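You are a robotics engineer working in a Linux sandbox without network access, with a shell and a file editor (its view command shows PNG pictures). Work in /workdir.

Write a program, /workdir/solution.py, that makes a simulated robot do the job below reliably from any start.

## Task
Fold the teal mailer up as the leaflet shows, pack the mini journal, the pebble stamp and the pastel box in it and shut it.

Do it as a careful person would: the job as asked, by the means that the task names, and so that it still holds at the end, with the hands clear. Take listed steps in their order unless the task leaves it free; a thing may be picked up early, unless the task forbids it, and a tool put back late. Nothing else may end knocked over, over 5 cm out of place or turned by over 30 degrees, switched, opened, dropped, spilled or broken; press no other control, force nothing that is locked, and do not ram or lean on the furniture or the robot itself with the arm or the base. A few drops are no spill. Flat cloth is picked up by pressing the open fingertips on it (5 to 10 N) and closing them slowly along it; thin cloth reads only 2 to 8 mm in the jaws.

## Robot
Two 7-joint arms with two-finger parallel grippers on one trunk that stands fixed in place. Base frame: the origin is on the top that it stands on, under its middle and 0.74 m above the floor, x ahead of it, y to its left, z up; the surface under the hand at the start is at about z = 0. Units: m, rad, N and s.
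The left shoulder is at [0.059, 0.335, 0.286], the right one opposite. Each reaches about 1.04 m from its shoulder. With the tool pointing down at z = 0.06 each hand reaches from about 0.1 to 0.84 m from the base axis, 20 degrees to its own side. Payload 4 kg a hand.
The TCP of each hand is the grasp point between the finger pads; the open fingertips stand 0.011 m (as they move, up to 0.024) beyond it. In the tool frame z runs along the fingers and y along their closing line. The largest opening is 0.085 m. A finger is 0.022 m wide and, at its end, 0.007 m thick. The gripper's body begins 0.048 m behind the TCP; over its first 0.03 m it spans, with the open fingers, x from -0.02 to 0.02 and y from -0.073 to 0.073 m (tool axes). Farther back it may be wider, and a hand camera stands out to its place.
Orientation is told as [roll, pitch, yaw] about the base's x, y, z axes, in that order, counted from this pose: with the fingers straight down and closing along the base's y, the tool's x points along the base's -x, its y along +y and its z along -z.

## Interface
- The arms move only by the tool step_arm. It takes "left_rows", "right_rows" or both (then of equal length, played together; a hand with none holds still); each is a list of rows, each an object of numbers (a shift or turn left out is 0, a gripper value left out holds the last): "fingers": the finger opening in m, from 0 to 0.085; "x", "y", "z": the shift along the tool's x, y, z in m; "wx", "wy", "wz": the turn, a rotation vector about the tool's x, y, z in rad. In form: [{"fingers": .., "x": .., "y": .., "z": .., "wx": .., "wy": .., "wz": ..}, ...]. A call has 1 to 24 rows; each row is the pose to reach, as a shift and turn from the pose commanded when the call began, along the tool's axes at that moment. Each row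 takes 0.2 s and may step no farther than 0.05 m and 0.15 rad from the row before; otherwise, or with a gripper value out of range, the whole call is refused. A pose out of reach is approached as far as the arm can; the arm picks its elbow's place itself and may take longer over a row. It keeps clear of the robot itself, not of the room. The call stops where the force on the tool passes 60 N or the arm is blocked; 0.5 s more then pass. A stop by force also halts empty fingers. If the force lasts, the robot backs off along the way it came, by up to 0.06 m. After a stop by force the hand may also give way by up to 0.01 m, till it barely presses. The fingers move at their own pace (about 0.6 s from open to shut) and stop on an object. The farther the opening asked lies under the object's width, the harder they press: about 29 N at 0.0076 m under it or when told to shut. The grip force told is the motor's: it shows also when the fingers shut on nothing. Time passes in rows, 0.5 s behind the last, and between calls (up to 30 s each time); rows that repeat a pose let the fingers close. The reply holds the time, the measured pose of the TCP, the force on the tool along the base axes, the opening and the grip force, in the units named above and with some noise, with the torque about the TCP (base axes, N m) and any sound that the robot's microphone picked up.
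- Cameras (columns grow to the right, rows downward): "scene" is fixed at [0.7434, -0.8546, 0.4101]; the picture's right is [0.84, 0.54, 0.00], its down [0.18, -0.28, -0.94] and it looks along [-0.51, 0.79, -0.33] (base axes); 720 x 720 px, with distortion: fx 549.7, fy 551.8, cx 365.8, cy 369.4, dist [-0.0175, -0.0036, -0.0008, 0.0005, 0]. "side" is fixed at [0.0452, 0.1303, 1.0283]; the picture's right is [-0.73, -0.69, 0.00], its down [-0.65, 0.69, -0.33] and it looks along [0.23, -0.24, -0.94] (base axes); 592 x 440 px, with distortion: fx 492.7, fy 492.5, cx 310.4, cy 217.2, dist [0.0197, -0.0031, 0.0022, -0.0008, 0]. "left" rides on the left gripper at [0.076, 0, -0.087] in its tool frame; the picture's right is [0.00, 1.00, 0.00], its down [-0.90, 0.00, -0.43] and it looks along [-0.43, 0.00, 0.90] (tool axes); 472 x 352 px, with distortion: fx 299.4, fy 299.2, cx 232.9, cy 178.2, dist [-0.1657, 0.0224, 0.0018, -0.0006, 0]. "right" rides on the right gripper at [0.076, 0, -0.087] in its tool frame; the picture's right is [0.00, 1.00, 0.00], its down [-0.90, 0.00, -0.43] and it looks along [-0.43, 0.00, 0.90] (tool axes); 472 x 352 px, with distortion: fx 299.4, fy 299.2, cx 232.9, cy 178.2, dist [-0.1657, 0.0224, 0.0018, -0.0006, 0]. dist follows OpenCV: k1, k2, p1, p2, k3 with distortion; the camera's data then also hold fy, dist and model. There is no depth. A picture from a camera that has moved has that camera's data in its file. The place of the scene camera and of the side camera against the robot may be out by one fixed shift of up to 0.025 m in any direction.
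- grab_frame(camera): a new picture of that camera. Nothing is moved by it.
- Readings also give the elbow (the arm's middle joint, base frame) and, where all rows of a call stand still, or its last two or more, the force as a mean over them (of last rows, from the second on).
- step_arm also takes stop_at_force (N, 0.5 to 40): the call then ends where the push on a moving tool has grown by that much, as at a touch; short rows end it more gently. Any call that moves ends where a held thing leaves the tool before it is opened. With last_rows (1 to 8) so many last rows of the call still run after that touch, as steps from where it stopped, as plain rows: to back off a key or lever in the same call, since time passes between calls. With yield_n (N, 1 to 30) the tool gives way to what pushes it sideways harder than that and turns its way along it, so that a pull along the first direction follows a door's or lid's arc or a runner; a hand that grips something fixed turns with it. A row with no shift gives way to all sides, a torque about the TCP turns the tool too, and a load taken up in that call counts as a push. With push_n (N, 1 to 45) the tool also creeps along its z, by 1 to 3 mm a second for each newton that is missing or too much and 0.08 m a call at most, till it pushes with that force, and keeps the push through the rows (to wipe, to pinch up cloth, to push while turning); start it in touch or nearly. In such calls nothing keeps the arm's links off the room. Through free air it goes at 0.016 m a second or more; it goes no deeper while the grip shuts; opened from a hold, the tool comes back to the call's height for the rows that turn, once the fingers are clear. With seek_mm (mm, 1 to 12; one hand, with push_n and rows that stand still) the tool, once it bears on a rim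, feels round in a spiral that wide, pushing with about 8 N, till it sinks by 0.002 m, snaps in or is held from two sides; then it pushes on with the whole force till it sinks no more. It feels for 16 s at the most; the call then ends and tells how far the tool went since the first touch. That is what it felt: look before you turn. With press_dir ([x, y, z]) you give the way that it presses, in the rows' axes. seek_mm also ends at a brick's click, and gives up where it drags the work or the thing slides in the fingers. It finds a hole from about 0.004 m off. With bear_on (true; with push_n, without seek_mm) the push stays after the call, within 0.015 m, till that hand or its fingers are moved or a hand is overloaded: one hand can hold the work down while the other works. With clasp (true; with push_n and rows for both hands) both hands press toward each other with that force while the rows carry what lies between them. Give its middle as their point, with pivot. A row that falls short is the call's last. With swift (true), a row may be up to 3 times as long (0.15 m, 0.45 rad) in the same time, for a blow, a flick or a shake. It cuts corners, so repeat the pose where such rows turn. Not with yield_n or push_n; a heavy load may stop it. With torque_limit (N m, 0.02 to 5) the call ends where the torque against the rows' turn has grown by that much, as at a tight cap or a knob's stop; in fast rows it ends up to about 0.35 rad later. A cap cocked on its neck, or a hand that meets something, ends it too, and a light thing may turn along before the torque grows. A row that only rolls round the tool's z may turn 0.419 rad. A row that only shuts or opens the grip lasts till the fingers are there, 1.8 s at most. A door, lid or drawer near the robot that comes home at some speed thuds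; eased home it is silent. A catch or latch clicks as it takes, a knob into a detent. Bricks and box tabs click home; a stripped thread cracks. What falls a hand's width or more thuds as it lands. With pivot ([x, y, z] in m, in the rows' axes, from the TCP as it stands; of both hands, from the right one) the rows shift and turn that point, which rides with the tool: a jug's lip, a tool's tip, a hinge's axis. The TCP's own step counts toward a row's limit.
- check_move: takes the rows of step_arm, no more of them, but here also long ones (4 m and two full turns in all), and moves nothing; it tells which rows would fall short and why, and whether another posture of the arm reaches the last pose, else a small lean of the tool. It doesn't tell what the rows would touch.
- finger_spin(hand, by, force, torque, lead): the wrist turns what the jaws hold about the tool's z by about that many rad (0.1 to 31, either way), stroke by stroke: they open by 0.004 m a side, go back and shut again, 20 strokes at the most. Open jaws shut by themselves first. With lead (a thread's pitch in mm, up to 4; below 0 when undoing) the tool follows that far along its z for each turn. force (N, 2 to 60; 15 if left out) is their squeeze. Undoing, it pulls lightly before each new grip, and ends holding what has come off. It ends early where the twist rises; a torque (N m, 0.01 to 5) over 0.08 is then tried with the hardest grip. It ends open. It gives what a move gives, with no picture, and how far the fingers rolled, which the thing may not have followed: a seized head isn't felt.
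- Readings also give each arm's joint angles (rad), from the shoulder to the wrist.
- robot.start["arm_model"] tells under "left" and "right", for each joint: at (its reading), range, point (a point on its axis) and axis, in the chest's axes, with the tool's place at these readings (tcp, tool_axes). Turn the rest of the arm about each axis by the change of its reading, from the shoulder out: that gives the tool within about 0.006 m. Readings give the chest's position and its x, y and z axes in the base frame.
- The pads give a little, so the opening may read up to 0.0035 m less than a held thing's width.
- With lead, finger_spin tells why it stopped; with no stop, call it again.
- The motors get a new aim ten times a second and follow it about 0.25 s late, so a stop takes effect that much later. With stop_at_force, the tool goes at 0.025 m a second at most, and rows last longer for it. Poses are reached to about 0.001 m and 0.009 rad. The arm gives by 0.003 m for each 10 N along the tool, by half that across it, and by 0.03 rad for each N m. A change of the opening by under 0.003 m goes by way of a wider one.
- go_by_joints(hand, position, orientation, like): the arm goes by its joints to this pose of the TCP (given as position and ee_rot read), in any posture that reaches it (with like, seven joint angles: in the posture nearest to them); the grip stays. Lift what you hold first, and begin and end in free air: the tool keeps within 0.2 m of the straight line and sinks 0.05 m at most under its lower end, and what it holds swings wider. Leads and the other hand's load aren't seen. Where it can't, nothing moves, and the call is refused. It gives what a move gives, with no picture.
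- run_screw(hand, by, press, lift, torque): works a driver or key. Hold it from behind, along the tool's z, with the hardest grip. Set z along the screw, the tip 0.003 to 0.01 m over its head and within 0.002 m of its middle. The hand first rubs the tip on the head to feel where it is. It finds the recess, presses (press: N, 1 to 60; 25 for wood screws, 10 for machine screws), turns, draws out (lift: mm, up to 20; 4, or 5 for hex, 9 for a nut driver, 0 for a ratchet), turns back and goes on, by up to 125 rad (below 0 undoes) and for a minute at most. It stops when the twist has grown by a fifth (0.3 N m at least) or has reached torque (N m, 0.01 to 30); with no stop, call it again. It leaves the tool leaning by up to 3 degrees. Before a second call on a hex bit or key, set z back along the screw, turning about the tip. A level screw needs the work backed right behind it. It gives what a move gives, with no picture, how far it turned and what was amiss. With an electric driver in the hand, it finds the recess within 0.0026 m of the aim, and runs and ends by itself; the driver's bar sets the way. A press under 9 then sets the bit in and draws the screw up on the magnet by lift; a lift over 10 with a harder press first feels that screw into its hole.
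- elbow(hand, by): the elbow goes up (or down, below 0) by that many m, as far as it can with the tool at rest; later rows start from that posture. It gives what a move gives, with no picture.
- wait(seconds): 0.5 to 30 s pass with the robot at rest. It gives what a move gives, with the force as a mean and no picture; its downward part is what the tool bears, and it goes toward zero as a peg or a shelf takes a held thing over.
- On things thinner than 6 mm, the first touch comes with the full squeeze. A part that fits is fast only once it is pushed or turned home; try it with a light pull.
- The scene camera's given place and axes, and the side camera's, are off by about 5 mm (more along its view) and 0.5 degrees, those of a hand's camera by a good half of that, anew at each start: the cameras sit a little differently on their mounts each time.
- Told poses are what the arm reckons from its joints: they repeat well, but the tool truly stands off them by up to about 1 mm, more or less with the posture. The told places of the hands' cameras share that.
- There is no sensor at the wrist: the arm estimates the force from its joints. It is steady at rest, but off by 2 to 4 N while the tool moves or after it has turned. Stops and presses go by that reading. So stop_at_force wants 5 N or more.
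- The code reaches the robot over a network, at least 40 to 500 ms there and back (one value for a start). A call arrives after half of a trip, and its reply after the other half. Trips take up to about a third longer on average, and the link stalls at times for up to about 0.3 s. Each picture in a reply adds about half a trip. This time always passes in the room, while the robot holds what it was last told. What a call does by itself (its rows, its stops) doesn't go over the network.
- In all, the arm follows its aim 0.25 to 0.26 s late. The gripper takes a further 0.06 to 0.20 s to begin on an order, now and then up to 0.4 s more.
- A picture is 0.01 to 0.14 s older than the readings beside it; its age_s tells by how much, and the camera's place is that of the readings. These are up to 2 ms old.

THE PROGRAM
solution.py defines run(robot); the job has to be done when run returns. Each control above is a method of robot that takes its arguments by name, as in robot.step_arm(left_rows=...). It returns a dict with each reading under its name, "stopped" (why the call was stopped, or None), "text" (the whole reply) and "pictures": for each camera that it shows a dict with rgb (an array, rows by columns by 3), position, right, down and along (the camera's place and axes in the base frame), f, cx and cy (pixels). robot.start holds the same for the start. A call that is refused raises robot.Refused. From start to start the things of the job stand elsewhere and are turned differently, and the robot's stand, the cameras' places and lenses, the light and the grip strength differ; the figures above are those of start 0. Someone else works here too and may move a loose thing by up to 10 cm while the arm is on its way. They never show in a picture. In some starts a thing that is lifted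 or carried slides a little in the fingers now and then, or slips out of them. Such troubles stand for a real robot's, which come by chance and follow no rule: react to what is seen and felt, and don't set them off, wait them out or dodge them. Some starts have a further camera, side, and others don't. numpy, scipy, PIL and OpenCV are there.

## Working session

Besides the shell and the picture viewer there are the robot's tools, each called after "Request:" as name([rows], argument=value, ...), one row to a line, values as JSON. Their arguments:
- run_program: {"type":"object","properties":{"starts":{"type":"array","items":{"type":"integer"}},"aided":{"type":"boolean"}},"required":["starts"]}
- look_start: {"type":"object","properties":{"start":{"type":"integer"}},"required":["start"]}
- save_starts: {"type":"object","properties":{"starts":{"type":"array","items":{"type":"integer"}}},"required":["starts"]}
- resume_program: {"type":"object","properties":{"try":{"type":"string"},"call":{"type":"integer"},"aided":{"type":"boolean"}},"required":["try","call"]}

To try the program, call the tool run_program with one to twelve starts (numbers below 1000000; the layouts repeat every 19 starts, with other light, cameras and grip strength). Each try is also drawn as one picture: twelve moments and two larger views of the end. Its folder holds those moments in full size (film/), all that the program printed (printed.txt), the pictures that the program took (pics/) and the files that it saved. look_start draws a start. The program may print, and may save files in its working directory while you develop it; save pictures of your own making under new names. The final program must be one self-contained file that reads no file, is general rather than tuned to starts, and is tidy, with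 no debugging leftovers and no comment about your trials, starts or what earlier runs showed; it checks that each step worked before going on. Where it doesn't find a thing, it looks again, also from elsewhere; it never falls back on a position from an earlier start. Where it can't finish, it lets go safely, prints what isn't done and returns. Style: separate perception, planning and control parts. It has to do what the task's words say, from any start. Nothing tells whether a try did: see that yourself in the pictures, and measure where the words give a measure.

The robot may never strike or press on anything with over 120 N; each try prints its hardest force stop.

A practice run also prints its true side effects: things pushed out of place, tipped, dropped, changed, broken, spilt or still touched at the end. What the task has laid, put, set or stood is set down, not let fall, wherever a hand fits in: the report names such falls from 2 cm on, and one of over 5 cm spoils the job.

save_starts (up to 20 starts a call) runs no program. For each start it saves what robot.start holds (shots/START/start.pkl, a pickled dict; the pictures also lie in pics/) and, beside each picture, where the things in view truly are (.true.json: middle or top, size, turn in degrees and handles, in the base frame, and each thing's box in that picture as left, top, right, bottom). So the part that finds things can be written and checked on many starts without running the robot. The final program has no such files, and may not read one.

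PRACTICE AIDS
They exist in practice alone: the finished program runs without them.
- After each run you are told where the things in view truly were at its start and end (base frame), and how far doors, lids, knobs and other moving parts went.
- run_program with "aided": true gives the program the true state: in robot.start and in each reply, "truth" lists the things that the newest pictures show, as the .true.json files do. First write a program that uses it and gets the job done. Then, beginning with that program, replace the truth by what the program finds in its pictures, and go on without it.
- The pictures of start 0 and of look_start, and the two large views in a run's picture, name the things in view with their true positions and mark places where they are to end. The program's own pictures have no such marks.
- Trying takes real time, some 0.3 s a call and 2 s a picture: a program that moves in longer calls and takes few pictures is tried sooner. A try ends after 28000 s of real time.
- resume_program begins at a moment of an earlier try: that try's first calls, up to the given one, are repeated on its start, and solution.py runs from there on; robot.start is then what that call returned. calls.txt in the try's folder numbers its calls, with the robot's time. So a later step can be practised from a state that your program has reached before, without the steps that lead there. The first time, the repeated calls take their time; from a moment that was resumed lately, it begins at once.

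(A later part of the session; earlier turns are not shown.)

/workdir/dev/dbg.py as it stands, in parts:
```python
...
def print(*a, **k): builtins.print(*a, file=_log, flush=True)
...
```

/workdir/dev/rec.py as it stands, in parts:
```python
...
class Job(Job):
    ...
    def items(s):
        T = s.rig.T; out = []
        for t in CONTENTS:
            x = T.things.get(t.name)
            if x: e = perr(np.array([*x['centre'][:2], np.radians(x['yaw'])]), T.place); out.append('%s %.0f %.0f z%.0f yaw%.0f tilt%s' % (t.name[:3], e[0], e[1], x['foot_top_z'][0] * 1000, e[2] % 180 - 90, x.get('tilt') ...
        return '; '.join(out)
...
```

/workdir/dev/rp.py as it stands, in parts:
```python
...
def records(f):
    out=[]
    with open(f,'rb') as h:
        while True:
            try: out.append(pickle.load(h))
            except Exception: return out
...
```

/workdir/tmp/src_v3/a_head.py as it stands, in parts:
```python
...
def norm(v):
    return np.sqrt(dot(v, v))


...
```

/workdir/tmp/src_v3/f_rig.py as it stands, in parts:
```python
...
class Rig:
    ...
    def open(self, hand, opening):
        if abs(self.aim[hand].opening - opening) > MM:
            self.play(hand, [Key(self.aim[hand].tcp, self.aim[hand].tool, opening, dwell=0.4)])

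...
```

```bash
cd /workdir; cat dev/rowlog.py dev/mkres.py dev/rp.py; cat dev/mk; cat dev/truth.py 2>/dev/null | head -40; ls runs | tr '\n' ' '
```

```text
class Rig(Rig):
    def send(s, hand, rows, **feeling):
        if not JOB.hands.holding: return super().send(hand, rows, **feeling)
        R = frame_of(JOB.world.mailer.place)[1]
        for row in rows:
            try: out = super().send(hand, [row], **feeling)
            finally:
                at = ((s.aim[hand].tcp - frame_of(JOB.world.mailer.place)[0]) @ R * 1000).round().astype(int)
                print(hand[0], at, *['%s F%s g%s' % (h[0], (R.T @ s.force(h)).round().astype(int), (R.T @ s.give(h) * 1000).round().astype(int)) for h in HANDS])
            if out: return True
        return False
"""build a solution.py that resumes a recorded run: python3 dev/mkres.py 022_start121 CALL NSTEPS [extra.py ...]"""
import sys,base64,zlib,os
exec(open('/workdir/dev/rp.py').read())
name,call,nsteps=sys.argv[1],int(sys.argv[2]),int(sys.argv[3]); R=Run(name)
heads=[re.match(r'## (.*?)\s+call (\d+)',l).groups() for l in open(R.d+'/log.txt') if l.startswith('##')]
k=[int(c) for _,c in heads].index(call)+1
cache='/workdir/tmp/room_%s.pkl'%name
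if os.path.exists(cache): room=pickle.load(open(cache,'rb'))
else:
    S=[r for b in R.batches(0) for r in b]; first=R.batches(1)[0]; mounts={r['camera']:r['mount'] for r in S+first}
    views=[R.view(r,mounts[r['camera']]) for r in S]; m=Mailer(*first[0]['belief'],0.0005)
    fixed=[v for v in views if v.camera not in HANDS]; nf=len({v.camera for v in fixed}); around=[v for v in views if v.camera in HANDS][-4:]
    rm=Room(views,m,find_board(around[:2]+fixed[-nf:],m.middle(),0.65)); room=dict(rm.__dict__); del room['distances']; room['mounts']=mounts; pickle.dump(room,open(cache,'wb'))
r=next(b for j in range(k,len(R.files)) for b in R.batches(j))[0]
def plain(x): return {k:plain(v) for k,v in x.items()} if isinstance(x,dict) else np.asarray(x).tolist() if x is not None else None
done=[]
for h,_ in heads[:k-1]:
    if h not in done and h!=heads[k-1][0]: done.append(h)
state=dict(room=plain(room),place=plain(r['belief'][0]),folds=plain(r['belief'][1]),expected=plain(r['expected']),done=done,nsteps=nsteps,start=records(R.files[0])[0])
blob=base64.b64encode(zlib.compress(pickle.dumps(state))).decode()
src=''.join(open(f).read() for f in sorted(glob.glob('/workdir/src/[a-z]_*.py'))+['/workdir/dev/dbg.py','/workdir/dev/rec.py'])
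src+='\nimport base64,zlib\nSTATE=pickle.loads(zlib.decompress(base64.b64decode(%r)))\n'%blob+open('/workdir/dev/res.py').read()+''.join(open(f).read() for f in sys.argv[4:])
open('/workdir/solution.py','w').write(src); compile(src,'s','exec'); print('resume at',heads[k-1],'done',len(done))
"""replay helpers for recorded runs"""
exec(open('/workdir/dev/off.py').read())
def records(f):
    out=[]
    with open(f,'rb') as h:
        while True:
            try: out.append(pickle.load(h))
            except Exception: return out
class Run:
    def __init__(s,d):
        s.d=d if '/' in d else glob.glob('/workdir/runs/'+d)[0]; s.files=sorted(glob.glob(s.d+'/rec*.pkl')); st=records(s.files[0])[0]
        s.arms={h:Arm(st['arm_model'][h],np.array(st['chest position'])) for h in HANDS}
    def view(s,r,mount=None):
        shape=np.vstack([s.arms[h].outward_shape(r['q'][h],r['w'][h]) for h in HANDS])
        v=View(r['camera'],dict(r['pic'],rgb=cv2.imdecode(r['jpg'],1)),r['mount'] if mount is None else mount,shape); h=r.get('loaded')
        if h: v.overlook(np.append(s.arms[h].forward(r['q'][h])[0]-.015*Z,.058))
        return v
    def batches(s,k):
        R=[r for r in records(s.files[k]) if 'batch' in r]
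        return [list(g) for _,g in itertools.groupby(R,key=lambda r:r['batch'])]
    def views(s,b): return [s.view(r) for r in b]
def short(n): return {'lid':'lid','tuck flap':'tuck','front wall':'front','back wall':'back'}.get(n) or ''.join(w[0] for w in n.split())
STEPS={s.name:s for s in folding_steps()+[shutting_step()]}
#!/bin/bash
cd /workdir; cat src/[a-z]_*.py dev/dbg.py "$@" > solution.py; python3 -c "import ast;ast.parse(open('solution.py').read())"
002_start0 003_start0 004_start0 004_start19 004_start38 005_start0 006_start0 007_start0 008_start0 009_start0 009_start9 010_start0 011_start0 012_start17 013_start17 014_start17 015_start14 015_start17 016_start14 016_start17 017_start14 018_start14 019_start14 020_start14 021_start21 021_start28 021_start33 021_start36 022_start121 022_start141 022_start162 022_start182 022_start202 022_start222 022_start244 022_start265 022_start38 022_start58 022_start79 022_start99 023_start121 024_start121 025_start244 026_start244 027_start244 028_start290 028_start310 028_start319 028_start342 028_start363 028_start383 028_start403 028_start426 028_start446 028_start466 028_start486 028_start506 
```

```bash
cd /workdir; cat > tmp/t1.py <<'E'
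exec(open('/workdir/dev/rp.py').read())
for d in sorted(glob.glob('/workdir/runs/02[1278]_*')):
    try: fs=sorted(glob.glob(d+'/rec*.pkl'))
    except: continue
    for f in fs:
        R=[r for r in records(f) if 'batch' in r]
        if R and R[0]['tag'].startswith('iron'):
            s=R[0]['tag'].split()[2]; a,b=R[0]['folds'],R[-1]['folds']
            g=lambda F,k:F.get(k,np.nan)
            print(d[-13:],s[0],'back %.0f front %.0f be %.0f fe %.0f ow %.0f wt %.0f iw %.0f'%tuple(g(a,k) for k in('back wall','front wall',s+' back ear',s+' front ear',s+' outer wall',s+' wall top',s+' inner wall')),'-> wt %.0f iw %.0f back %.0f front %.0f'%tuple(g(b,k) for k in(s+' wall top',s+' inner wall','back wall','front wall')))
E
python3 tmp/t1.py; cat dev/res.py; sed -n 1,60p dev/dbg.py
```

```text
s/021_start21 l back 82 front 90 be 88 fe 91 ow 48 wt 1 iw 29 -> wt 56 iw 31 back 86 front 90
s/021_start21 r back 86 front 90 be 91 fe 90 ow 29 wt 1 iw 27 -> wt 58 iw 34 back 86 front 90
s/021_start28 l back 82 front 84 be 90 fe 92 ow 48 wt 1 iw 29 -> wt 49 iw 31 back 83 front 84
s/021_start28 r back 84 front 90 be 91 fe 91 ow 30 wt 1 iw 21 -> wt 58 iw 30 back 86 front 90
s/021_start33 l back 84 front 87 be 88 fe 91 ow 48 wt 1 iw 26 -> wt 52 iw 30 back 84 front 86
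s/021_start33 r back 84 front 86 be 90 fe 92 ow 47 wt 1 iw 23 -> wt 57 iw 30 back 86 front 86
s/021_start36 l back 82 front 90 be 91 fe 91 ow 48 wt 1 iw 25 -> wt 56 iw 31 back 86 front 90
s/021_start36 r back 85 front 89 be 90 fe 90 ow 48 wt 1 iw 31 -> wt 58 iw 33 back 86 front 89
/022_start182 l back 83 front 88 be 90 fe 90 ow 48 wt 0 iw 26 -> wt 54 iw 32 back 86 front 88
/022_start182 r back 85 front 88 be 91 fe 89 ow 0 wt 1 iw 28 -> wt 58 iw 31 back 86 front 88
/022_start222 l back 83 front 88 be 90 fe 93 ow 48 wt 1 iw 29 -> wt 57 iw 32 back 86 front 88
/022_start222 r back 86 front 88 be 88 fe 94 ow 0 wt 0 iw 28 -> wt 59 iw 32 back 86 front 88
/022_start244 l back 81 front 84 be 89 fe 91 ow 49 wt 1 iw 26 -> wt 46 iw 31 back 81 front 84
/022_start265 l back 82 front 90 be 89 fe 91 ow 48 wt 0 iw 28 -> wt 56 iw 33 back 86 front 90
/022_start265 r back 86 front 90 be 88 fe 92 ow 0 wt 0 iw 25 -> wt 59 iw 30 back 86 front 90
s/022_start38 l back 82 front 88 be 87 fe 92 ow 48 wt 1 iw 29 -> wt 56 iw 31 back 86 front 88
s/022_start38 r back 85 front 88 be 87 fe 92 ow 0 wt 0 iw 26 -> wt 58 iw 32 back 86 front 88
s/022_start58 l back 60 front 88 be 87 fe 91 ow 48 wt 0 iw 27 -> wt 34 iw 33 back 61 front 88
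s/022_start79 l back 83 front 86 be 88 fe 91 ow 48 wt 1 iw 28 -> wt 50 iw 32 back 84 front 86
s/022_start79 r back 84 front 86 be 91 fe 93 ow 48 wt 1 iw 27 -> wt 56 iw 30 back 86 front 86
s/022_start99 l back 80 front 90 be 91 fe 91 ow 48 wt 1 iw 28 -> wt 52 iw 33 back 84 front 90
s/022_start99 r back 85 front 90 be 90 fe 90 ow 48 wt 1 iw 28 -> wt 56 iw 32 back 86 front 90
/027_start244 l back 86 front 89 be 89 fe 91 ow 48 wt 1 iw 24 -> wt 56 iw 30 back 86 front 89
/027_start244 r back 86 front 90 be 88 fe 91 ow 0 wt 1 iw 26 -> wt 58 iw 30 back 86 front 90
/028_start290 l back 80 front 90 be 89 fe 90 ow 48 wt 1 iw 28 -> wt 49 iw 30 back 84 front 90
/028_start290 r back 84 front 90 be 89 fe 91 ow 0 wt 1 iw 28 -> wt 57 iw 32 back 86 front 90
/028_start319 l back 86 front 92 be 89 fe 90 ow 48 wt 1 iw 29 -> wt 41 iw 31 back 86 front 91
/028_start342 l back 87 front 92 be 91 fe 92 ow 48 wt 1 iw 24 -> wt 41 iw 30 back 87 front 91
/028_start363 l back 88 front 92 be 90 fe 91 ow 48 wt 1 iw 27 -> wt 41 iw 31 back 88 front 91
/028_start363 r back 87 front 91 be 89 fe 93 ow 0 wt 0 iw 28 -> wt 58 iw 34 back 87 front 91
/028_start383 l back 89 front 92 be 92 fe 92 ow 48 wt 1 iw 27 -> wt 43 iw 33 back 89 front 91
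/028_start403 l back 80 front 90 be 92 fe 92 ow 49 wt 1 iw 27 -> wt 51 iw 29 back 84 front 90
/028_start403 r back 85 front 89 be 87 fe 92 ow 49 wt 1 iw 28 -> wt 58 iw 32 back 86 front 89
/028_start426 l back 87 front 92 be 92 fe 90 ow 49 wt 1 iw 28 -> wt 42 iw 31 back 87 front 91
/028_start446 l back 87 front 92 be 89 fe 93 ow 49 wt 0 iw 25 -> wt 41 iw 31 back 87 front 91
/028_start466 l back 87 front 92 be 90 fe 92 ow 48 wt 1 iw 28 -> wt 40 iw 31 back 87 front 91
/028_start486 l back 87 front 92 be 90 fe 92 ow 48 wt 1 iw 28 -> wt 41 iw 32 back 87 front 91
ARM_MODEL = STATE['start']['arm_model']
def resumed(robot):
    job = Job(robot); d = dict(STATE['room']); mounts = d.pop('mounts'); room = Room.__new__(Room)
    for k, v in d.items(): setattr(room, k, None if v is None else np.array(v))
    room.front = getattr(room, 'front', room.high[0] + .015)
    solid = np.arange(60) * CELL < room.heights[..., None]; solid[0, 0, 0] = True
    room.distances = np.float32(ndimage.distance_transform_edt(~solid) - ndimage.distance_transform_edt(solid)) * CELL
    job.world.room = job.planner.room = room; job.world.expected = STATE['expected']; job.world.mailer = Mailer(np.array(STATE['place']), STATE['folds'], 0.0005)
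    job.eyes.fixed = [c for c in ('scene', 'side') if c in mounts]; job.eyes.mounts = {c: np.array(mounts[c]) for c in (*job.eyes.fixed, *HANDS)}
    return job
def go_on(job):
    steps = [s for s in folding_steps() if s.name not in STATE['done']]; n = STATE['nsteps']
    for number in range(min(n, len(steps))): job.persist(job.fold, steps[number:])
    if n > len(steps): job.pack_all()
    if n > len(steps) + 3: job.shut(); job.hands.withdraw()
def run(robot):
    try: go_on(resumed(robot)); JOB.head('end'); JOB.eyes.look('scene'); JOB.rig.aided and print(JOB.rig.T.news(), JOB.items())
    except Exception: print(traceback.format_exc()[-900:])

# ---- dev only
import builtins, os, time, pickle, traceback
_log = open('log.txt', 'w'); T0 = time.time()
def print(*a, **k): builtins.print(*a, file=_log, flush=True)
np.set_printoptions(suppress=True, precision=3, linewidth=200)
def start_no():
    m = re.search(r'start(\d+)', os.getcwd()); return int(m.group(1)) if m else -1
def short(n): return {'lid':'lid','tuck flap':'tuck','front wall':'front','back wall':'back'}.get(n) or ''.join(w[0] for w in n.split())
def extra(text): return [l[:170] for l in text.split('\n') if not l.startswith(('left_', 'right_', 'chest', 'time')) and 'allow' not in l and 'stops so far' not in l and l.strip()]
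class Truth:
    def __init__(s, rig):
        s.rig = rig; s.fresh = set(); s.folds = {}; s.place = None; s.things = {}; s.old = {}; s.n = 0; s.oldp = np.zeros(3); s.tilt = 0; s.take(rig.robot.start)
    def take(s, r):
        t = r.get('truth')
        if not t: return
        T = {x['name']: x for x in (t['things'] if isinstance(t, dict) else t)}; s.things.update(T)
        for k, x in T.items():
            if 'now' in x and k.startswith('teal mailer '): s.folds[k[12:]] = x['now']; s.fresh.add(k[12:])
        if 'teal mailer' not in T: return
        m = T['teal mailer']; s.tilt = m.get('tilt'); A = []; Bp = []
        for k, q in {'front wall': .0565, 'back wall': -.0565, 'right outer wall': .0982j, 'left outer wall': -.0982j}.items():
            x = T.get('teal mailer ' + k)
            if x: A.append(q); Bp.append(complex(*x['pivot'][:2]))
        if m['size'][2] < .005: A.append(0); Bp.append(complex(*m['centre'][:2]))
        if len(A) < 2: return
        A = np.array(A); Bp = np.array(Bp); th = np.angle(((Bp - Bp.mean()) * (A - A.mean()).conj()).sum()); c = Bp.mean() - A.mean() * np.exp(1j * th)
        s.place = np.array([c.real, c.imag, th])
    def look(s, cams=('side', 'scene'), tag=''):
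        for c in cams:
            try: r = s.rig.robot.grab_frame(camera=c)
            except s.rig.robot.Refused: continue
            s.take(r); p = r['pictures'][c]
            d = np.append(s.place[:2], .06) - p['position']; z = d @ p['along']; u = (p['cx'] + p['f'] * (d @ p['right']) / z, p['cy'] + p['f'] * (d @ p['down']) / z); w = int(p['f'] * .46 / z)
            im = cv2.resize(cv2.getRectSubPix(np.ascontiguousarray(p['rgb']), (w, w), tuple(map(float, u))), (360, 360), interpolation=cv2.INTER_CUBIC)
            cv2.imwrite('%s%03d_%s.jpg' % (c[:2], s.n, tag), im[:, :, ::-1])
        s.n += 1
    def points(s): return to_world(s.place, card_points(s.folds))
    def news(s):
        ch = {k: v for k, v in s.folds.items() if abs(v - s.old.get(k, 0)) > 1.4}; s.old.update(ch); out = ' '.join('%s=%.0f' % (short(k), v) for k, v in ch.items())
        if np.abs((s.place - s.oldp) * [1, 1, .1]).max() > .0015: s.oldp = s.place; out += ' BOX %.0f %.0f %.1f' % (*s.place[:2] * 1000, np.degrees(s.place[2]))
        return out + (' tilt%s' % s.tilt if s.tilt else '')
class Counter:
    def __init__(s, robot): s.r = robot; s.n = 0; s.start = dict(robot.start); s.start.setdefault('pictures', {}); s.start.setdefault('arm_model', ARM_MODEL); s.Refused = robot.Refused
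    def __getattr__(s, k):
        def f(**a):
            out = getattr(s.r, k)(**a); s.n += 1; return out
        return f
def status(rig, T, hand, tag):
    R = frame_of(T.place)[1]
    print(' %-5s' % tag, 'n%d t%.0f' % (rig.robot.n, rig.reading['time']), 'give', (R.T @ rig.give(hand) * 1000).round().astype(int), 'F', (R.T @ rig.reading[hand + '_force']).round().astype(int), 'w%.0f' % (rig.opening(hand) * 1000), T.news(), *extra(rig.heard.replace('time:', '\ntime:'))); rig.heard = ''
def marked(rig, T, hand, keys):
    part = []
    for k in keys:
        part.append(k)
        if k.mark or k is keys[-1]:
            rig.play(hand, part); part = []; T.look(tag=k.mark or 'end'); status(rig, T, hand, k.mark or 'end')
class FakeRoom:
    def __init__(s, place): s.o, s.R = frame_of(place)
    def clearance(s, b):
```

```bash
cd /workdir; cat > tmp/t1.py <<'E'
exec(open('/workdir/dev/rp.py').read())
for d in sorted(glob.glob('/workdir/runs/02[278]_*')):
    fs=sorted(glob.glob(d+'/rec*.pkl')); out=[]
    for f in fs:
        R=[r for r in records(f) if 'batch' in r]
        if R and re.search('crease|ear|square|left inner|left outer|left wall',R[0]['tag']):
            b=R[-1]['folds']; out.append('%s %.0f/%.0f'%(''.join(w[0] for w in R[0]['tag'].split() if w!='the'),b.get('front wall',-1),b.get('back wall',-1)))
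    if len(out)>3: print(d[-12:],' '.join(out[:13]))
E
python3 tmp/t1.py; for s in 310 506; do echo == $s; python3 dev/lg2.py runs/028_start$s | cut -c1-420 | head -14; done;  python3 dev/lg2.py runs/028_start403 | cut -c1-420 | tail -12
```

```text
022_start121 cbw 50/45 cbw 49/39 cbw 48/36 cbw 48/36 cbw 48/37
022_start141 cbw 51/44 cbw 50/38 cbw 50/40 cbw 49/26 cfw 90/26 frfe 86/26 frbe 86/25 frbe 86/25 frbe 86/0 frbe 86/-6 frbe 86/-6
022_start182 cbw 48/90 cfw 88/89 frfe 84/89 frbe 84/84 flfe 82/84 flbe 88/83 pliw 88/83 rlow 88/83 ilwt 88/86 rliw 88/85 sfw 90/86
022_start202 cbw 53/43 cbw 51/76 cbw 51/70 cbw 51/70 cbw 51/70
022_start222 cbw 54/90 cfw 95/90 frfe 89/89 frbe 89/83 flfe 88/83 flbe 88/83 pliw 88/83 rlow 88/83 ilwt 88/86 rliw 88/86 sfw 90/86
022_start244 cbw 50/89 cfw 88/83 frfe 83/83 frbe 83/82 flfe 84/81 flbe 84/81 pliw 84/81 rlow 84/81 ilwt 84/81 rliw 84/84 rliw 85/85 rliw 86/86 rliw 86/86
022_start265 cbw 51/89 cfw 95/89 frfe 89/89 frbe 89/84 flfe 90/82 flbe 90/82 pliw 90/82 rlow 90/82 ilwt 90/86 rliw 90/86 sfw 90/86
/022_start38 cbw 53/90 cfw 94/89 frfe 87/89 frbe 87/84 flfe 88/83 flbe 88/83 pliw 88/82 rlow 88/82 ilwt 88/86 rliw 88/86 sfw 90/86
/022_start58 cbw 51/47 cbw 45/102 cfw 95/72 frfe 89/73 frbe 89/73 flfe 88/65 flbe 88/63 pliw 88/60 rlow 88/60 ilwt 88/61 rliw 88/61 rliw 88/62 rliw 88/64
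/022_start79 cbw 52/90 cfw 93/89 frfe 86/89 frbe 90/83 flfe 86/83 flbe 86/83 pliw 86/83 rlow 86/83 ilwt 86/84 rliw 86/84 sfw 90/86
/022_start99 cbw 54/91 cfw 95/90 frfe 95/77 frfe 88/82 frbe 88/82 flfe 90/82 flbe 90/82 pliw 90/80 rlow 90/80 ilwt 90/84 rliw 90/84 sfw 90/86
027_start244 sbw 84/90 sfw 89/86 pliw 89/86 rlow 89/86 ilwt 89/86 rliw 88/86
028_start290 cbw 51/87 cfw 96/86 frfe 90/86 frbe 90/81 flfe 90/81 flbe 90/80 sbw 90/88 sfw 90/82 pliw 90/80 rlow 90/80 ilwt 90/84 rliw 90/84
028_start310 cbw 54/45 cbw 53/36 cbw 53/36 cbw 52/20 cfw 97/20 frfe 90/19 frbe 90/19 frbe 90/20 frbe 90/14 frbe 90/14 frbe 90/14
028_start319 cbw 53/90 cfw 94/90 frfe 89/90 frbe 89/84 flfe 87/84 flbe 90/82 sbw 90/88 sfw 92/87 pliw 92/87 rlow 92/86 ilwt 91/86 rliw 91/87 rliw 91/87
028_start342 cbw 52/90 cfw 96/90 frfe 89/90 frbe 89/84 flfe 90/83 flbe 90/84 sbw 90/84 sfw 92/88 pliw 92/88 rlow 92/87 ilwt 91/87 rliw 91/86 rliw 91/86
028_start363 cbw 53/92 cfw 93/92 frfe 87/87 frbe 87/85 flfe 87/85 flbe 90/84 sbw 90/84 sfw 92/88 pliw 92/88 rlow 92/88 ilwt 91/88 rliw 91/87
028_start383 cbw 51/92 cfw 95/92 frfe 89/91 frbe 89/85 flfe 89/85 flbe 90/85 sbw 90/85 sfw 92/89 pliw 92/89 rlow 92/89 ilwt 91/89 rliw 91/89 rliw 91/89
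028_start403 cbw 53/91 cfw 96/90 frfe 89/83 frbe 89/84 flfe 89/84 flbe 89/83 sbw 90/87 sfw 92/85 pliw 90/80 rlow 90/80 ilwt 90/84 rliw 89/85
028_start426 cbw 54/90 cfw 96/90 frfe 90/90 frbe 90/84 flfe 90/84 flbe 90/83 sbw 90/83 sfw 92/87 pliw 92/87 rlow 92/87 ilwt 91/87 rliw 91/87 rliw 91/87
028_start446 cbw 52/91 cfw 94/90 frfe 88/90 frbe 88/84 flfe 88/84 flbe 90/85 sbw 90/90 sfw 92/87 pliw 92/87 rlow 92/87 ilwt 91/87 rliw 91/87 rliw 90/87
028_start466 cbw 53/92 cfw 93/92 frfe 87/91 frbe 87/85 flfe 87/85 flbe 90/84 sbw 90/88 sfw 92/87 pliw 92/87 rlow 92/87 ilwt 91/87 rliw 90/87 rliw 89/86
028_start486 cbw 46/90 cfw 93/90 frfe 87/90 frbe 90/84 flfe 86/84 flbe 86/84 sbw 86/84 sfw 92/87 pliw 92/87 rlow 92/87 ilwt 91/87 rliw 90/87 rliw 90/87
028_start506 cbw 53/43 cbw 52/95 cfw 94/92 frfe 87/89
== 310
== runs/028_start310
calibrate True 6 [-0.9 -2.3 0.2]  f:journal 0.90 [-1.9 1.3 0.5] f:pastel 0.85 [-2.3 1.2 1.5] f:stamp 0.87 [-1.7 0.9 -1. ] f:board 0.66 [-2.1 -0.6 0. ] calibrate True 12 [0.7 -1.2 -0.1]  f:journal 0.72 [-2.6 1.6 0.5] f:pastel 0.81 [-1.8 -0.3 0. ] f:stamp 0.84 [-2.4 0. -1. ] f:board 0.66 [-2.3 1.5 -1.5] m-33r lever129 m29r lever1 
#prise tuck flap c76 m29r lever1 <0.01 0.2 -2.4 -0.  > BOX 212 -277 -117.4 H35/15 .in[-8 2 2] w0 .lift[-7 1 4] w0 <0.01 0.4 -2.5 -0.1 > tuck=47 BOX 212 -280 -117.1 VT45 
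#prise front wall c102 m-32r lever129 SLIDE from [0.21 -0.279 -2.046] <0.01 0.6 -2.1 -0.1 > BOX 270 -208 -78.4 SLID to [0.269 -0.207 -1.368] t289 m28r lever10 H35/20 .in[13 1 2] w0 .lift[9 1 6] w0 front=54 VT54 
#raise back wall c139 m29l H35/12 tuck=17 back=45 VT47 
#crease back wall c162 m20l H37/12 <0.03 -3.4 -0.9 0.  > P8/0 -184 stopped in row 11 (right hand): FORCE 60 N H34/10 Attempt 1 failed: stopped in row 11 (right hand): FORCE 60 N 
#crease back wall c182 tuck=14 lid=-2 back=36 BOX 279 -226 -76.0 L L VF37 m26l H35/12 <0.03 -2.5 -0.9 0.6 > P7/0 -174 stopped in row 12 (right hand): FORCE 60 N H36/12 Attempt 2 failed: stopped in row 12 (right hand): FORCE 60 N 
#crease back wall c222 tuck=19 lid=-0 front=53 BOX 285 -249 -72.6 L L VF38 m28l H34/11 P9/0 -44 stopped in row 22 (right hand): FORCE 60 N H35/23 Attempt 3 failed: stopped in row 22 (right hand): FORCE 60 N 
#crease back wall c259 <0.04 -0.6 0.1 0.  tuck:39/-14 lid:-66/70 back:106/20 rbe:-28/0> tuck=-14 lid=70 back=20 BOX 309 -289 -59.1 VT106 MISMATCH 
#crease front wall c263 m26r <0.04 -0.4 0.4 -0.  tuck:34/-14 lid:-68/70 rbe:-30/0> H35/17 <0.04 -1.1 0.6 0.1 lid:-68/69 back:109/20 rbe:-43/0> P18/6 -0 <0.04 -2.3 0.5 -0.1 tuck:33/-14 lid:-68/69 rbe:-30/0> rfe=-43 front=97 lfe=-43 VT96 
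#fold right front ear c292 m-55r SLIDE from [0.308 -0.287 -1.04 ] <0.04 -2.4 0.3 0.3 lid:-68/69 back:110/20 rbe:-29/0> <0.03 -2.6 -1. 0.1 tuck:33/-14 lid:-68/67 back:108/19 rbe:-19/0> lid=67 front=90 BOX 293 -374 -25.2 SLID to [0.29 -0.374 -0.438] t628 m7l <0.06 -2.4 -1.3 0.1 tuck:42/-14 lid:-66/67 back:103/19 lbe:-22/0> H38/12 <0.05 -2.1 -0.7 0.1 lid:-66/67 back:103/19 lbe:-24/0> <0.05 -1.4 -0.7 -0.  lid:-65/67 back
#fold right back ear c332 m29l <0.06 -1.6 -1.2 0.  tuck:41/-14 lid:-65/67 back:102/19 lbe:-22/0> H37/12 <0.06 -1.3 -0.2 0.1 lid:-65/67 back:103/19 lbe:-24/0> . w0 stopped in row 16 (right hand): FORCE 60 N H36/12 Attempt 1 failed: stopped in row 16 (right hand): FORCE 60 N 
#fold right back ear c352 <0.05 -0.3 -0.6 0.5 tuck:32/-14 lid:-61/62 back:99/21 rbe:-50/-0 lbe:-19/0> lid=62 rlw=12 BOX 299 -423 -49.8 L L <0.05 -0.6 -0.6 0.3 tuck:33/-14 lid:-61/62 rlw:-8/12 back:100/21 rbe:35/-0> <0.05 -0.6 -0.6 0.3 tuck:32/-14 lid:-61/62 rlw:-8/12 back:100/21> VF-3 m-1000N SLIDE from [0.298 -0.423 -0.861] <0.04 -1.1 -0.5 0.5 lid:-63/62 back:100/21 rbe:-23/-0> <0.03 -1.8 -0.6 0.4 lid:-62/62 back:99
#fold right back ear c409 <0.06 -0. -0.5 0.5 tuck:31/-14 lid:-63/65 rlw:-3/25 back:98/14 rbe:26/0 lbe:-28/0> lid=65 rlw=25 back=14 BOX 272 -479 -57.4 L L <0.05 -0.4 -0.8 0.4 tuck:31/-14 lid:-65/65 rlw:-10/25 back:99/14 lbe:-27/0> <0.05 -0.4 -0.9 0.4 tuck:30/-14 lid:-65/65 rlw:-12/25 back:100/14 lbe:-28/0> VF-2 m-1000N SLIDE from [0.271 -0.479 -0.995] <0.03 -1.2 -0.3 0.  lid:-66/65 rlw:-0/25 back:100/14> <0.02 -2. -0.
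== 506
== runs/028_start506
calibrate True 6 [2.7 1.3 -0. ]  f:journal 0.89 [-1.1 2.8 0.5] f:pastel 0.87 [-0.8 1.7 0. ] f:stamp 0.86 [-1.9 2.7 -1. ] f:board 0.58 [-1.3 -4.9 0. ] calibrate True 12 [0.3 0.2 -0.2]  f:journal 0.87 [-2.1 0.4 -1. ] f:pastel 0.91 [-0.7 -0.7 0. ] f:stamp 0.87 [-1.6 -0.8 -1. ] f:board 0.58 [-1.5 -7.7 0. ] m28r lever10 m28l lever13 
#prise front wall c74 m28r lever10 BOX 383 375 -28.7 H36/13 .in[12 0 2] w0 .lift[11 0 4] w0 front=53 VT53 
#prise tuck flap c98 m28l lever13 H28/27 BOX 384 381 -28.9 .in[-7 -1 2] w0 .lift[-6 -1 3] w0 tuck=49 BOX 390 381 -26.1 VT48 
#raise back wall c124 m29l H36/27 BOX 391 383 -26.1 tuck=19 back=46 VT46 
#crease back wall c150 m-65r SLIDE from [0.39 0.384 -0.452] back=43 BOX 360 231 9.1 SLID to [0.361 0.231 0.157] t378 m30r H36/14 P6/0 -51 stopped in row 24 (right hand): FORCE 62 N H35/15 Attempt 1 failed: stopped in row 24 (right hand): FORCE 62 N 
#crease back wall c189 <0.07 1.2 -0.4 0.  lbe:-49/0 tuck:16/-19 lid:4/78 back:79/27> tuck=-19 lid=78 back=27 BOX 420 247 23.3 L L VF27 m30r <0.06 1.5 -1.4 -0.1 tuck:26/-19 lid:34/78 back:53/27> H35/16 <0.07 0.8 -1.4 0.1 tuck:60/-19 lid:8/78 back:71/27> P25/17 -0 lbe=-42 lid=-11 back=95 VT95 
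#crease front wall c231 m29l H37/22 lwt=2 back=92 BOX 422 248 23.3 P13/5 -0 lfe=-34 front=94 rfe=-34 BOX 417 247 25.2 VT94 
#fold right front ear c258 m27l H36/23 back=89 front=87 rbe=-42 rfe=92 VT102 
#fold right back ear c282 m-1000N SLIDE from [0.418 0.248 0.443] SLID to [0.418 0.248 0.443] t596 m-1000N Attempt 1 failed: no room to fold the right back ear 
#fold right back ear c283 m-1000N SLIDE from [0.418 0.248 0.443] SLID to [0.418 0.248 0.443] t628 m-1000N Attempt 2 failed: no room to fold the right back ear 
#fold right back ear c283 m-1000N SLIDE from [0.418 0.248 0.443] SLID to [0.418 0.248 0.443] t628 m-1000N Attempt 3 failed: no room to fold the right back ear 
#fold right back ear c283 m-1000N SLIDE from [0.418 0.248 0.443] SLID to [0.418 0.248 0.443] t628 m-1000N Attempt 4 failed: no room to fold the right back ear 
#fold right back ear c283 m-1000N SLIDE from [0.418 0.248 0.443] SLID to [0.418 0.248 0.443] t628 m-1000N Attempt 5 failed: no room to fold the right back ear Stopped (too many failed attempts). Not done: fold it up, pack it, shut it. 
#prise right inner wall c515 m25r <0.03 -3.4 -0.4 -0.5 > H36/26 <0.02 -3.3 -0.1 -0.1 > BOX 363 -183 -144.4 .in[1 10 2] w0 .lift[0 6 5] w0 <0.03 -3.6 -1. -1.  > riw=54 BOX 363 -181 -144.4 VT56 
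#raise right outer wall c541 m30r <0.01 -2.6 -0.9 -0.3 > H35/18 <0.01 -3. -1.5 -0.4 > <0.01 -2.6 -0.9 -0.7 > riw=28 row=49 VT47 
#iron right wall top c565 m30r <0.01 -3.3 -1. -0.8 > H37/20 <0.01 -4.1 -2.2 -0.6 > rbe=88 BOX 364 -183 -144.6 P29/11 -11 <0.01 -3. -0.6 -0.4 > riw=32 rwt=58 row=52 back=86 VT57 
#roll right inner wall c591 m30r <0.01 -3. -1.3 -0.3 > H36/19 .shut[-1 2 0] w9 P30/12 -9 <0.01 -1.9 -0.2 0.7 rwt:90/70> riw=107 rwt=70 row=90 VT87 
#fold right lid wing c622 m26r <0.02 -0.8 -0.1 0.2 rwt:90/70> BOX 365 -184 -144.7 H37/20 <0.02 -1.9 0.2 0.2 rwt:90/70> rfe=90 <0.02 -1.4 -0.3 -0.1 riw:90/62 rwt:90/55> riw=62 rwt=55 rlw=93 lid=-15 back=90 BOX 366 -186 -144.7 VT86 
#fold left lid wing c645 m-57r SLIDE from [0.367 -0.185 -2.526] <0.02 -2.3 -0.5 -0.1 riw:90/62 rwt:90/55> <0.02 -2.2 0.7 -0.1 riw:90/62 rwt:90/55 row:90/52> row=52 BOX 363 -210 -116.3 SLID to [0.365 -0.209 -2.031] t1266 m29r <0.03 -0.7 0.3 0.1 riw:90/62> H37/22 <0.02 -0.6 0.7 0.1 riw:90/62 row:90/52> <0.03 -0.4 0.9 0.1 riw:90/62 row:89/51> llw=92 BOX 364 -212 -115.7 VT89 
#fold tuck flap c694 m30l <0.02 -1.4 -0.3 0.1 riw:90/62 rwt:90/56 row:90/51> < BAD0.10 7.2 21.1 0.7 riw:90/32 row:90/20> riw=32 rwt=101 row=20 rbe=90 lid=-16 lwt=91 BOX 348 -195 -116.4 tilt23 <0.02 -1.5 -1.3 0.1 riw:90/63 rwt:90/60 row:91/27> riw=63 rwt=60 row=27 rfe=92 rbe=88 tuck=12 lid=-22 back=84 BOX 375 -206 -117.8 L L <0.02 -2.1 0.4 0.3 riw:90/63 rwt:90/60 row:92/27> <0.02 -2.1 0.4 0.3 riw:90/63 rwt:90/60 row:9
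#fold tuck flap c737 m30l <0.02 -1.8 -0.3 0.2 riw:90/63 rwt:90/60 row:90/27> <0.02 -2.8 0.5 -0.3 row:90/15> riw=80 rwt=78 row=15 rfe=94 rbe=93 lid=-21 BOX 384 -198 -122.0 <0.02 -1.9 -0.9 -0.4 riw:90/63 rwt:90/60 row:92/26> riw=63 rwt=60 row=26 rfe=92 rbe=88 lid=-22 BOX 389 -202 -121.3 L L <0.02 -2.3 0.2 0.3 riw:90/63 rwt:90/60 row:92/26> liw=89 <0.02 -2.3 0.2 0.3 riw:90/63 rwt:90/60 row:92/26> VF7 Attempt 2 failed: c
#fold tuck flap c773 m29r L L <0.02 -2. 1. 0.2 riw:90/62> <0.02 -2. 0.9 0.1 riw:90/62> VF5 Attempt 3 failed: couldn't fold the tuck flap 
#fold tuck flap c809 m30l <0.02 -1.8 1.5 0.1 riw:90/62 rwt:90/60 row:89/27> <0.02 -1.9 1.2 0.1 row:90/14> riw=79 rwt=78 row=14 rbe=92 BOX 397 -199 -122.8 <0.02 -1.8 -0.2 -0.4 riw:90/63 rwt:90/60 row:91/26> riw=63 rwt=60 row=26 rbe=88 tuck=10 BOX 402 -203 -121.9 L L <0.02 -2.1 0.7 0.2 riw:90/63 rwt:90/60 row:92/26> <0.02 -2.1 0.7 0.2 riw:90/63 rwt:90/60 row:92/26> VF6 Attempt 4 failed: couldn't fold the tuck flap 
#fold tuck flap c845 m30l <0.02 -1.9 1.6 -0.4 riw:90/63 rwt:90/60 row:89/26> <0.02 -1.9 0.9 0.3 row:90/15> riw=79 rwt=78 row=15 rfe=93 rbe=93 BOX 412 -198 -126.0 <0.01 -2. 0.6 0.  riw:90/63 rwt:90/60 row:91/26> riw=63 rwt=60 row=26 rfe=92 rbe=88 front=88 BOX 415 -200 -125.8 L L <0.02 -1.6 0.8 0.1 riw:90/63 rwt:90/60 row:91/26> <0.02 -1.6 0.8 0.1 riw:90/63 rwt:90/60 row:91/26> VF7 Attempt 5 failed: couldn't fold the t
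#end c884 
```

```bash
cd /workdir; cat > tmp/t1.py <<'E'
exec(open('/workdir/dev/rp.py').read())
for d in sorted(glob.glob('/workdir/runs/02[1278]_*')):
    fs=sorted(glob.glob(d+'/rec*.pkl')); secs=open(d+'/log.txt').read().split('## ')
    n=0
    for f,sec in zip(fs,secs):
        if sec.startswith('roll'):
            R=[r for r in records(f) if 'batch' in r]
            if not R: continue
            s=R[0]['tag'].split()[2]; a,b=R[0]['folds'],R[-1]['folds']; g=lambda F,k:F.get(k,np.nan); n+=1
            if n>2: continue
            pre=sec.split('.shut')[-1].split('\n')
            print(d[-8:],s[0],'b%.1f f%.1f wt%.0f'%tuple(g(a,k) for k in('back wall','front wall',s+' wall top')),'-> ow%.0f wt%.0f iw%.0f b%.1f f%.1f'%tuple(g(b,k) for k in(s+' outer wall',s+' wall top',s+' inner wall','back wall','front wall')),'clicks',sec.count('click'),'early',pre[0].count('click'), re.findall(r'fit \S+ (\[.*?\])',sec.split('.shut')[0])[-1:])
E
python3 tmp/t1.py; python3 dev/lg2.py runs/028_start363 | cut -c1-700 | tail -14;  python3 dev/lg2.py runs/028_start290 | cut -c1-900 | tail -6
```

```text
_start21 l b85.9 f90.2 wt56 -> ow90 wt95 iw84 b85.9 f90.1 clicks 4 early 2 ['[-2.4 -0.9 -0.1]']
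_start21 r b86.2 f90.1 wt58 -> ow90 wt90 iw89 b86.2 f90.1 clicks 2 early 0 ['[1.3 1.6 0.3]']
_start28 l b83.1 f84.1 wt49 -> ow90 wt88 iw92 b84.0 f84.0 clicks 2 early 0 ['[-0.6 -0.5  0.5]']
_start28 r b86.0 f89.6 wt58 -> ow90 wt95 iw86 b86.0 f89.6 clicks 2 early 0 ['[-0.3 -1.1  0. ]']
_start33 l b84.3 f86.1 wt52 -> ow90 wt91 iw88 b84.3 f86.1 clicks 2 early 0 ['[ 0.6 -0.2 -0.2]']
_start33 r b86.0 f86.2 wt57 -> ow90 wt95 iw84 b86.0 f86.2 clicks 2 early 2 ['[ 0.4 -1.8 -0.2]']
_start36 l b85.7 f89.6 wt56 -> ow90 wt94 iw86 b85.2 f89.5 clicks 2 early 0 ['[ 0.6  0.7 -0.5]']
_start36 r b86.1 f89.4 wt58 -> ow90 wt93 iw87 b86.1 f89.4 clicks 2 early 0 ['[-0.6  1.3 -0.3]']
start182 l b85.5 f88.1 wt54 -> ow90 wt93 iw86 b85.4 f88.1 clicks 0 early 0 ['[-1.  -0.2 -0.1]']
start182 r b86.1 f87.9 wt58 -> ow90 wt95 iw86 b86.1 f87.9 clicks 2 early 0 ['[ 0.1 -0.7  0.5]']
start222 l b86.0 f88.1 wt57 -> ow90 wt95 iw86 b86.0 f88.0 clicks 2 early 0 ['[ 0.7  0.4 -0.3]']
start222 r b86.4 f88.0 wt59 -> ow90 wt93 iw86 b86.4 f88.0 clicks 2 early 0 ['[ 0.2 -1.8 -0.5]']
start244 l b81.1 f83.7 wt46 -> ow53 wt46 iw64 b83.7 f84.1 clicks 0 early 0 ['[0.2 1.5 0.1]']
start244 l b83.7 f84.1 wt46 -> ow53 wt45 iw66 b84.9 f85.2 clicks 0 early 0 ['[-0.1  1.3 -0.2]']
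start265 l b85.8 f89.5 wt56 -> ow90 wt95 iw86 b85.6 f89.5 clicks 2 early 0 ['[ 0.7 -1.7 -0.1]']
start265 r b86.4 f89.5 wt59 -> ow90 wt93 iw86 b86.4 f89.5 clicks 2 early 0 ['[ 0.6 -1.3 -0.3]']
_start38 l b85.8 f87.8 wt56 -> ow90 wt94 iw86 b85.8 f87.8 clicks 2 early 0 ['[ 1.   0.3 -0. ]']
_start38 r b86.1 f87.8 wt58 -> ow90 wt93 iw86 b86.1 f87.8 clicks 2 early 0 ['[ 2.3 -0.8 -0.1]']
_start58 l b60.8 f88.1 wt34 -> ow50 wt34 iw33 b60.8 f88.1 clicks 0 early 0 ['[ 1.1 -0.2  0.3]']
_start58 l b62.5 f88.1 wt34 -> ow52 wt34 iw66 b62.5 f88.1 clicks 0 early 0 ['[ 0.7 -0.3  0.2]']
_start79 l b83.6 f86.5 wt50 -> ow90 wt88 iw91 b84.1 f86.5 clicks 2 early 0 ['[ 0.6 -0.4  0.1]']
_start79 r b85.9 f86.4 wt56 -> ow90 wt95 iw86 b85.9 f86.4 clicks 0 early 0 ['[ 0.7 -0.4  0. ]']
_start99 l b84.4 f89.6 wt52 -> ow90 wt92 iw87 b84.5 f89.6 clicks 2 early 0 ['[ 0.4  1.  -0.2]']
_start99 r b85.6 f89.5 wt56 -> ow90 wt94 iw86 b85.6 f89.5 clicks 2 early 2 ['[-0.1  0.8 -0.3]']
start244 l b86.2 f88.6 wt56 -> ow90 wt93 iw86 b85.6 f88.4 clicks 2 early 0 ['[0.  1.1 0.2]']
start244 r b86.1 f90.2 wt58 -> ow90 wt95 iw85 b86.1 f90.2 clicks 0 early 0 ['[1.1 0.1 0.1]']
start290 l b83.5 f89.7 wt49 -> ow90 wt89 iw90 b84.1 f89.6 clicks 2 early 0 ['[-0.  -0.5 -0.4]']
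start290 r b86.0 f89.6 wt57 -> ow90 wt93 iw86 b86.0 f89.6 clicks 0 early 0 ['[ 0.3 -0.7 -0.7]']
start319 l b86.5 f91.4 wt41 -> ow50 wt42 iw65 b86.7 f91.0 clicks 0 early 0 ['[-1.  -2.3  0.1]']
start319 l b86.7 f91.0 wt42 -> ow51 wt42 iw67 b86.7 f90.7 clicks 0 early 0 ['[-1.5 -1.9 -0.1]']
start342 l b87.4 f91.4 wt41 -> ow52 wt41 iw65 b86.3 f91.2 clicks 0 early 0 ['[-0.3  1.7 -0.1]']
start342 l b86.3 f91.2 wt41 -> ow42 wt41 iw68 b86.0 f91.1 clicks 0 early 0 ['[-0.   1.7 -0.1]']
start363 l b87.7 f91.4 wt41 -> ow90 wt90 iw89 b87.1 f91.3 clicks 2 early 0 ['[-1.1 -1.6  0.1]']
start363 r b87.1 f91.0 wt58 -> ow90 wt94 iw86 b87.1 f91.0 clicks 2 early 0 ['[-1.3 -0.5  0. ]']
start383 l b88.7 f91.3 wt43 -> ow47 wt43 iw65 b88.8 f91.4 clicks 0 early 0 ['[-1.3  0.8 -0.1]']
start383 l b88.8 f91.4 wt43 -> ow51 wt42 iw68 b89.0 f91.3 clicks 0 early 0 ['[-1.5  0.9 -0.2]']
start403 l b83.9 f89.5 wt51 -> ow90 wt92 iw87 b84.8 f89.4 clicks 2 early 0 ['[-1.9 -0.3 -0.4]']
start403 r b86.1 f89.4 wt58 -> ow90 wt70 iw107 b86.1 f89.4 clicks 0 early 0 ['[-1.9 -1.9 -0.3]']
start426 l b86.8 f91.3 wt42 -> ow40 wt42 iw64 b86.7 f91.3 clicks 0 early 0 ['[-1.8 -1.  -0.5]']
start426 l b86.7 f91.3 wt42 -> ow41 wt42 iw68 b86.9 f91.3 clicks 0 early 0 ['[-1.3 -1.5 -0.2]']
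start446 l b87.0 f91.3 wt41 -> ow50 wt41 iw65 b87.0 f90.9 clicks 0 early 0 ['[-0.6  1.6  0.4]']
start446 l b87.0 f90.9 wt41 -> ow51 wt40 iw68 b86.8 f90.5 clicks 0 early 0 ['[-0.6  1.2  0.2]']
start466 l b86.9 f91.4 wt40 -> ow41 wt40 iw65 b86.8 f90.0 clicks 0 early 0 ['[-0.6  0.3  0.3]']
start466 l b86.8 f90.0 wt40 -> ow41 wt40 iw70 b86.5 f89.3 clicks 0 early 0 ['[-1.3 -0.3  0.2]']
start486 l b87.1 f91.3 wt41 -> ow44 wt42 iw65 b86.9 f90.3 clicks 0 early 0 ['[-0.3 -1.6 -0.1]']
start486 l b86.9 f90.3 wt42 -> ow50 wt42 iw67 b87.1 f90.0 clicks 0 early 0 ['[-0.3 -2.4 -0.1]']
#iron left wall top c430 m30l H36/13 P30/17 -8 low=51 lwt=41 liw=31 BOX 383 -230 -113.4 VT40 
#roll left inner wall c457 m30l H35/12 .shut[0 2 -1] w9 .[0 1 7] w0 heard: click, click P29/15 -6 low=90 lwt=90 liw=89 VT89 
#prise right inner wall c487 m25r <0.02 -2.5 -1.4 -0.6 > H34/27 <0.02 -2.8 -1.7 -0.7 > BOX 385 -232 -113.3 .in[1 12 5] w0 .lift[1 6 7] w0 <0.04 -2.7 -3.2 -0.8 > riw=54 VT56 
#raise right outer wall c513 m30r H38/23 riw=28 VT50 
#iron right wall top c538 m30r H36/22 P29/13 -9 riw=34 rwt=58 VT51 
#roll right inner wall c563 m30r row=51 H38/23 .shut[0 0 -1] w9 .[0 0 2] w0 heard: click, click P28/11 -9 riw=86 rwt=94 row=90 rfe=90 BOX 385 -234 -113.0 VT89 
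#fold right lid wing c592 m-1000N SLIDE from [0.384 -0.231 -1.975] <0.01 -2.2 -1.4 -0.  > lid=-36 BOX 335 -313 -152.7 SLID to [0.335 -0.312 -2.667] t1118 m24r H35/24 BOX 336 -315 -152.7 rlw=93 back=90 lid=-15 VT90 
#fold left lid wing c633 m16l H37/12 llw=92 front=91 VT92 
#fold tuck flap c661 m12r liw=91 tilt1 tuck=59 back=88 lid=-37 lwt=88 VT59 
#pack mini journal c687 L f:journal 0.87 [1.7 0.2 0.5] m22r f:journal 0.81 [0.2 0.2 0.5] m23r . w55 z29 TOUCH min -8 20 z3 yaw-0 L f:journal 0.88 [-1.8 -0.7 0. ] m17r <0.03 -0.6 -2.3 -0.  > <0.04 -0.5 -2.5 -0.  > L f:journal 0.88 [-1.8 -1.4 -1. ] min -9 45 z3 yaw1 
#pack pastel box c763 L f:pastel 0.88 [0.9 -0.1 0. ] m15r <0.04 0.8 -2.9 -0.2 > f:pastel 0.91 [-0.5 1. 0. ] m14r . w40 z32 TOUCH min -8 45 z3 yaw1; pas -2 -23 z3 yaw-0 L f:pastel 0.89 [-2.3 -0.4 0. ] m13r <0.04 -0.5 -2.3 -0.1 > L f:pastel 0.85 [-1.5 -0.8 -1.5] min -9 45 z3 yaw1; pas -2 -58 z3 yaw-0 
#pack pebble stamp c832 L f:stamp 0.82 [1.6 0. 0.5] m17r f:stamp 0.82 [-0.3 1. 0.5] m17r . w36 z38 TOUCH min -8 45 z3 yaw1; pas -2 -58 z3 yaw-0; peb -10 -10 z8 yaw-0 L f:stamp 0.82 [-0.5 -0.5 0. ] min -9 47 z3 yaw-0; pas -3 -59 z3 yaw-0; peb -10 -11 z3 yaw-0 
#shut lid c878 m22l H36/13 tilt1 tuck=88 back=91 lid=91 front=89 VT89 The mailer is folded, packed and shut. 
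#end c908 min -8 47 z3 yaw-0; pas -2 -59 z3 yaw-0; peb -10 -10 z3 yaw-0
#fold tuck flap c673 m29l liw=92 <0.02 -0.7 0. 0.1 tuck:96/58> lwt=87 back=85 lid=-32 tuck=58 BOX 316 -296 -10.9 VT96 
#pack mini journal c698 L f:journal 0.89 [-0.5 -1.8 0. ] m10r <0.04 -2.2 -1.5 -0.8 > f:journal 0.86 [-2. -1.8 0. ] m9r .[-1 -1 1] w55 z26 min -10 19 z3 yaw-0 <0.03 -3.6 -1.3 -1.4 > L f:journal 0.87 [-0.9 -0. -1. ] m30l L f:journal 0.88 [-0.2 -0.6 0. ] min -10 48 z3 yaw-1 
#pack pastel box c771 L f:pastel 0.83 [1.1 0.2 -0.5] m7l f:pastel 0.87 [1.5 -2. -0.5] m7l . w40 z32 TOUCH min -10 48 z3 yaw-1; pas -2 -22 z3 yaw-0 L f:pastel 0.83 [-0.8 -0.2 0.5] m30r L f:pastel 0.81 [-0.9 -0.7 -1. ] min -10 48 z3 yaw-1; pas -3 -60 z3 
#pack pebble stamp c835 L f:stamp 0.84 [0.5 -0.4 0. ] m5r f:stamp 0.83 [-2.5 -0.4 -1.5] m3r . w36 z38 TOUCH min -10 48 z3 yaw-1; pas -3 -60 z3 yaw-0; peb -12 -11 z8 yaw-0 <0.03 -4.8 -1.6 -0.7 > L f:stamp 0.84 [-0.9 0.1 -1. ] min -10 48 z3 yaw-1; pas -2 -64 z3 yaw-0; peb -12 -11 z3 yaw-0 
#shut lid c881 m27l <0.04 -2.5 -1.3 0.1 > H39/12 <0.04 -2.3 -1.6 0.2 > back=91 lid=91 tuck=88 VT89 The mailer is folded, packed and shut. 
#end c914 min -10 48 z3 yaw-1; pas -3 -64 z3 yaw-0; peb -11 -11 z3 yaw-0
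```

```bash
cd /workdir; cat > tmp/t1.py <<'E'
exec(open('/workdir/dev/rp.py').read())
for d in sorted(glob.glob('/workdir/runs/02[128]_*')):
    fs=sorted(glob.glob(d+'/rec*.pkl')); last={}
    for f in fs:
        for r in records(f):
            for k,x in r.get('things',{}).items():
                if 'board' in k or 'leaf' in k or (not r['tag'].startswith(('pack','shut','end')) and 'stamp' in k):
                    p=np.array([*x['centre'][:2],x['yaw']/500])
                    if k in last and norm(p-last[k][0])>.004: print(d[-12:],k,r['tag'],'calls',last[k][1],r['call'],((p-last[k][0])*[1000,1000,500]).round())
                    last[k]=(p,r['call'])
E
python3 tmp/t1.py
```

```text
/021_start28 leaflet pack pebble stamp calls 689 693 [-5.  1. -1.]
028_start310 pebble stamp fold the right back ear calls 346 353 [14. -9. -6.]
028_start310 narrow walnut board fold the right back ear calls 369 376 [ 15. -10.  -6.]
028_start310 pebble stamp fold the right back ear calls 402 410 [ 17. -12.  -5.]
028_start310 narrow walnut board fold the right back ear calls 467 471 [ 17. -12.  -5.]
028_start446 leaflet prise the tuck flap calls 121 127 [-6.  0. -1.]
028_start506 pebble stamp crease the back wall calls 158 164 [-32.   0.  -9.]
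```

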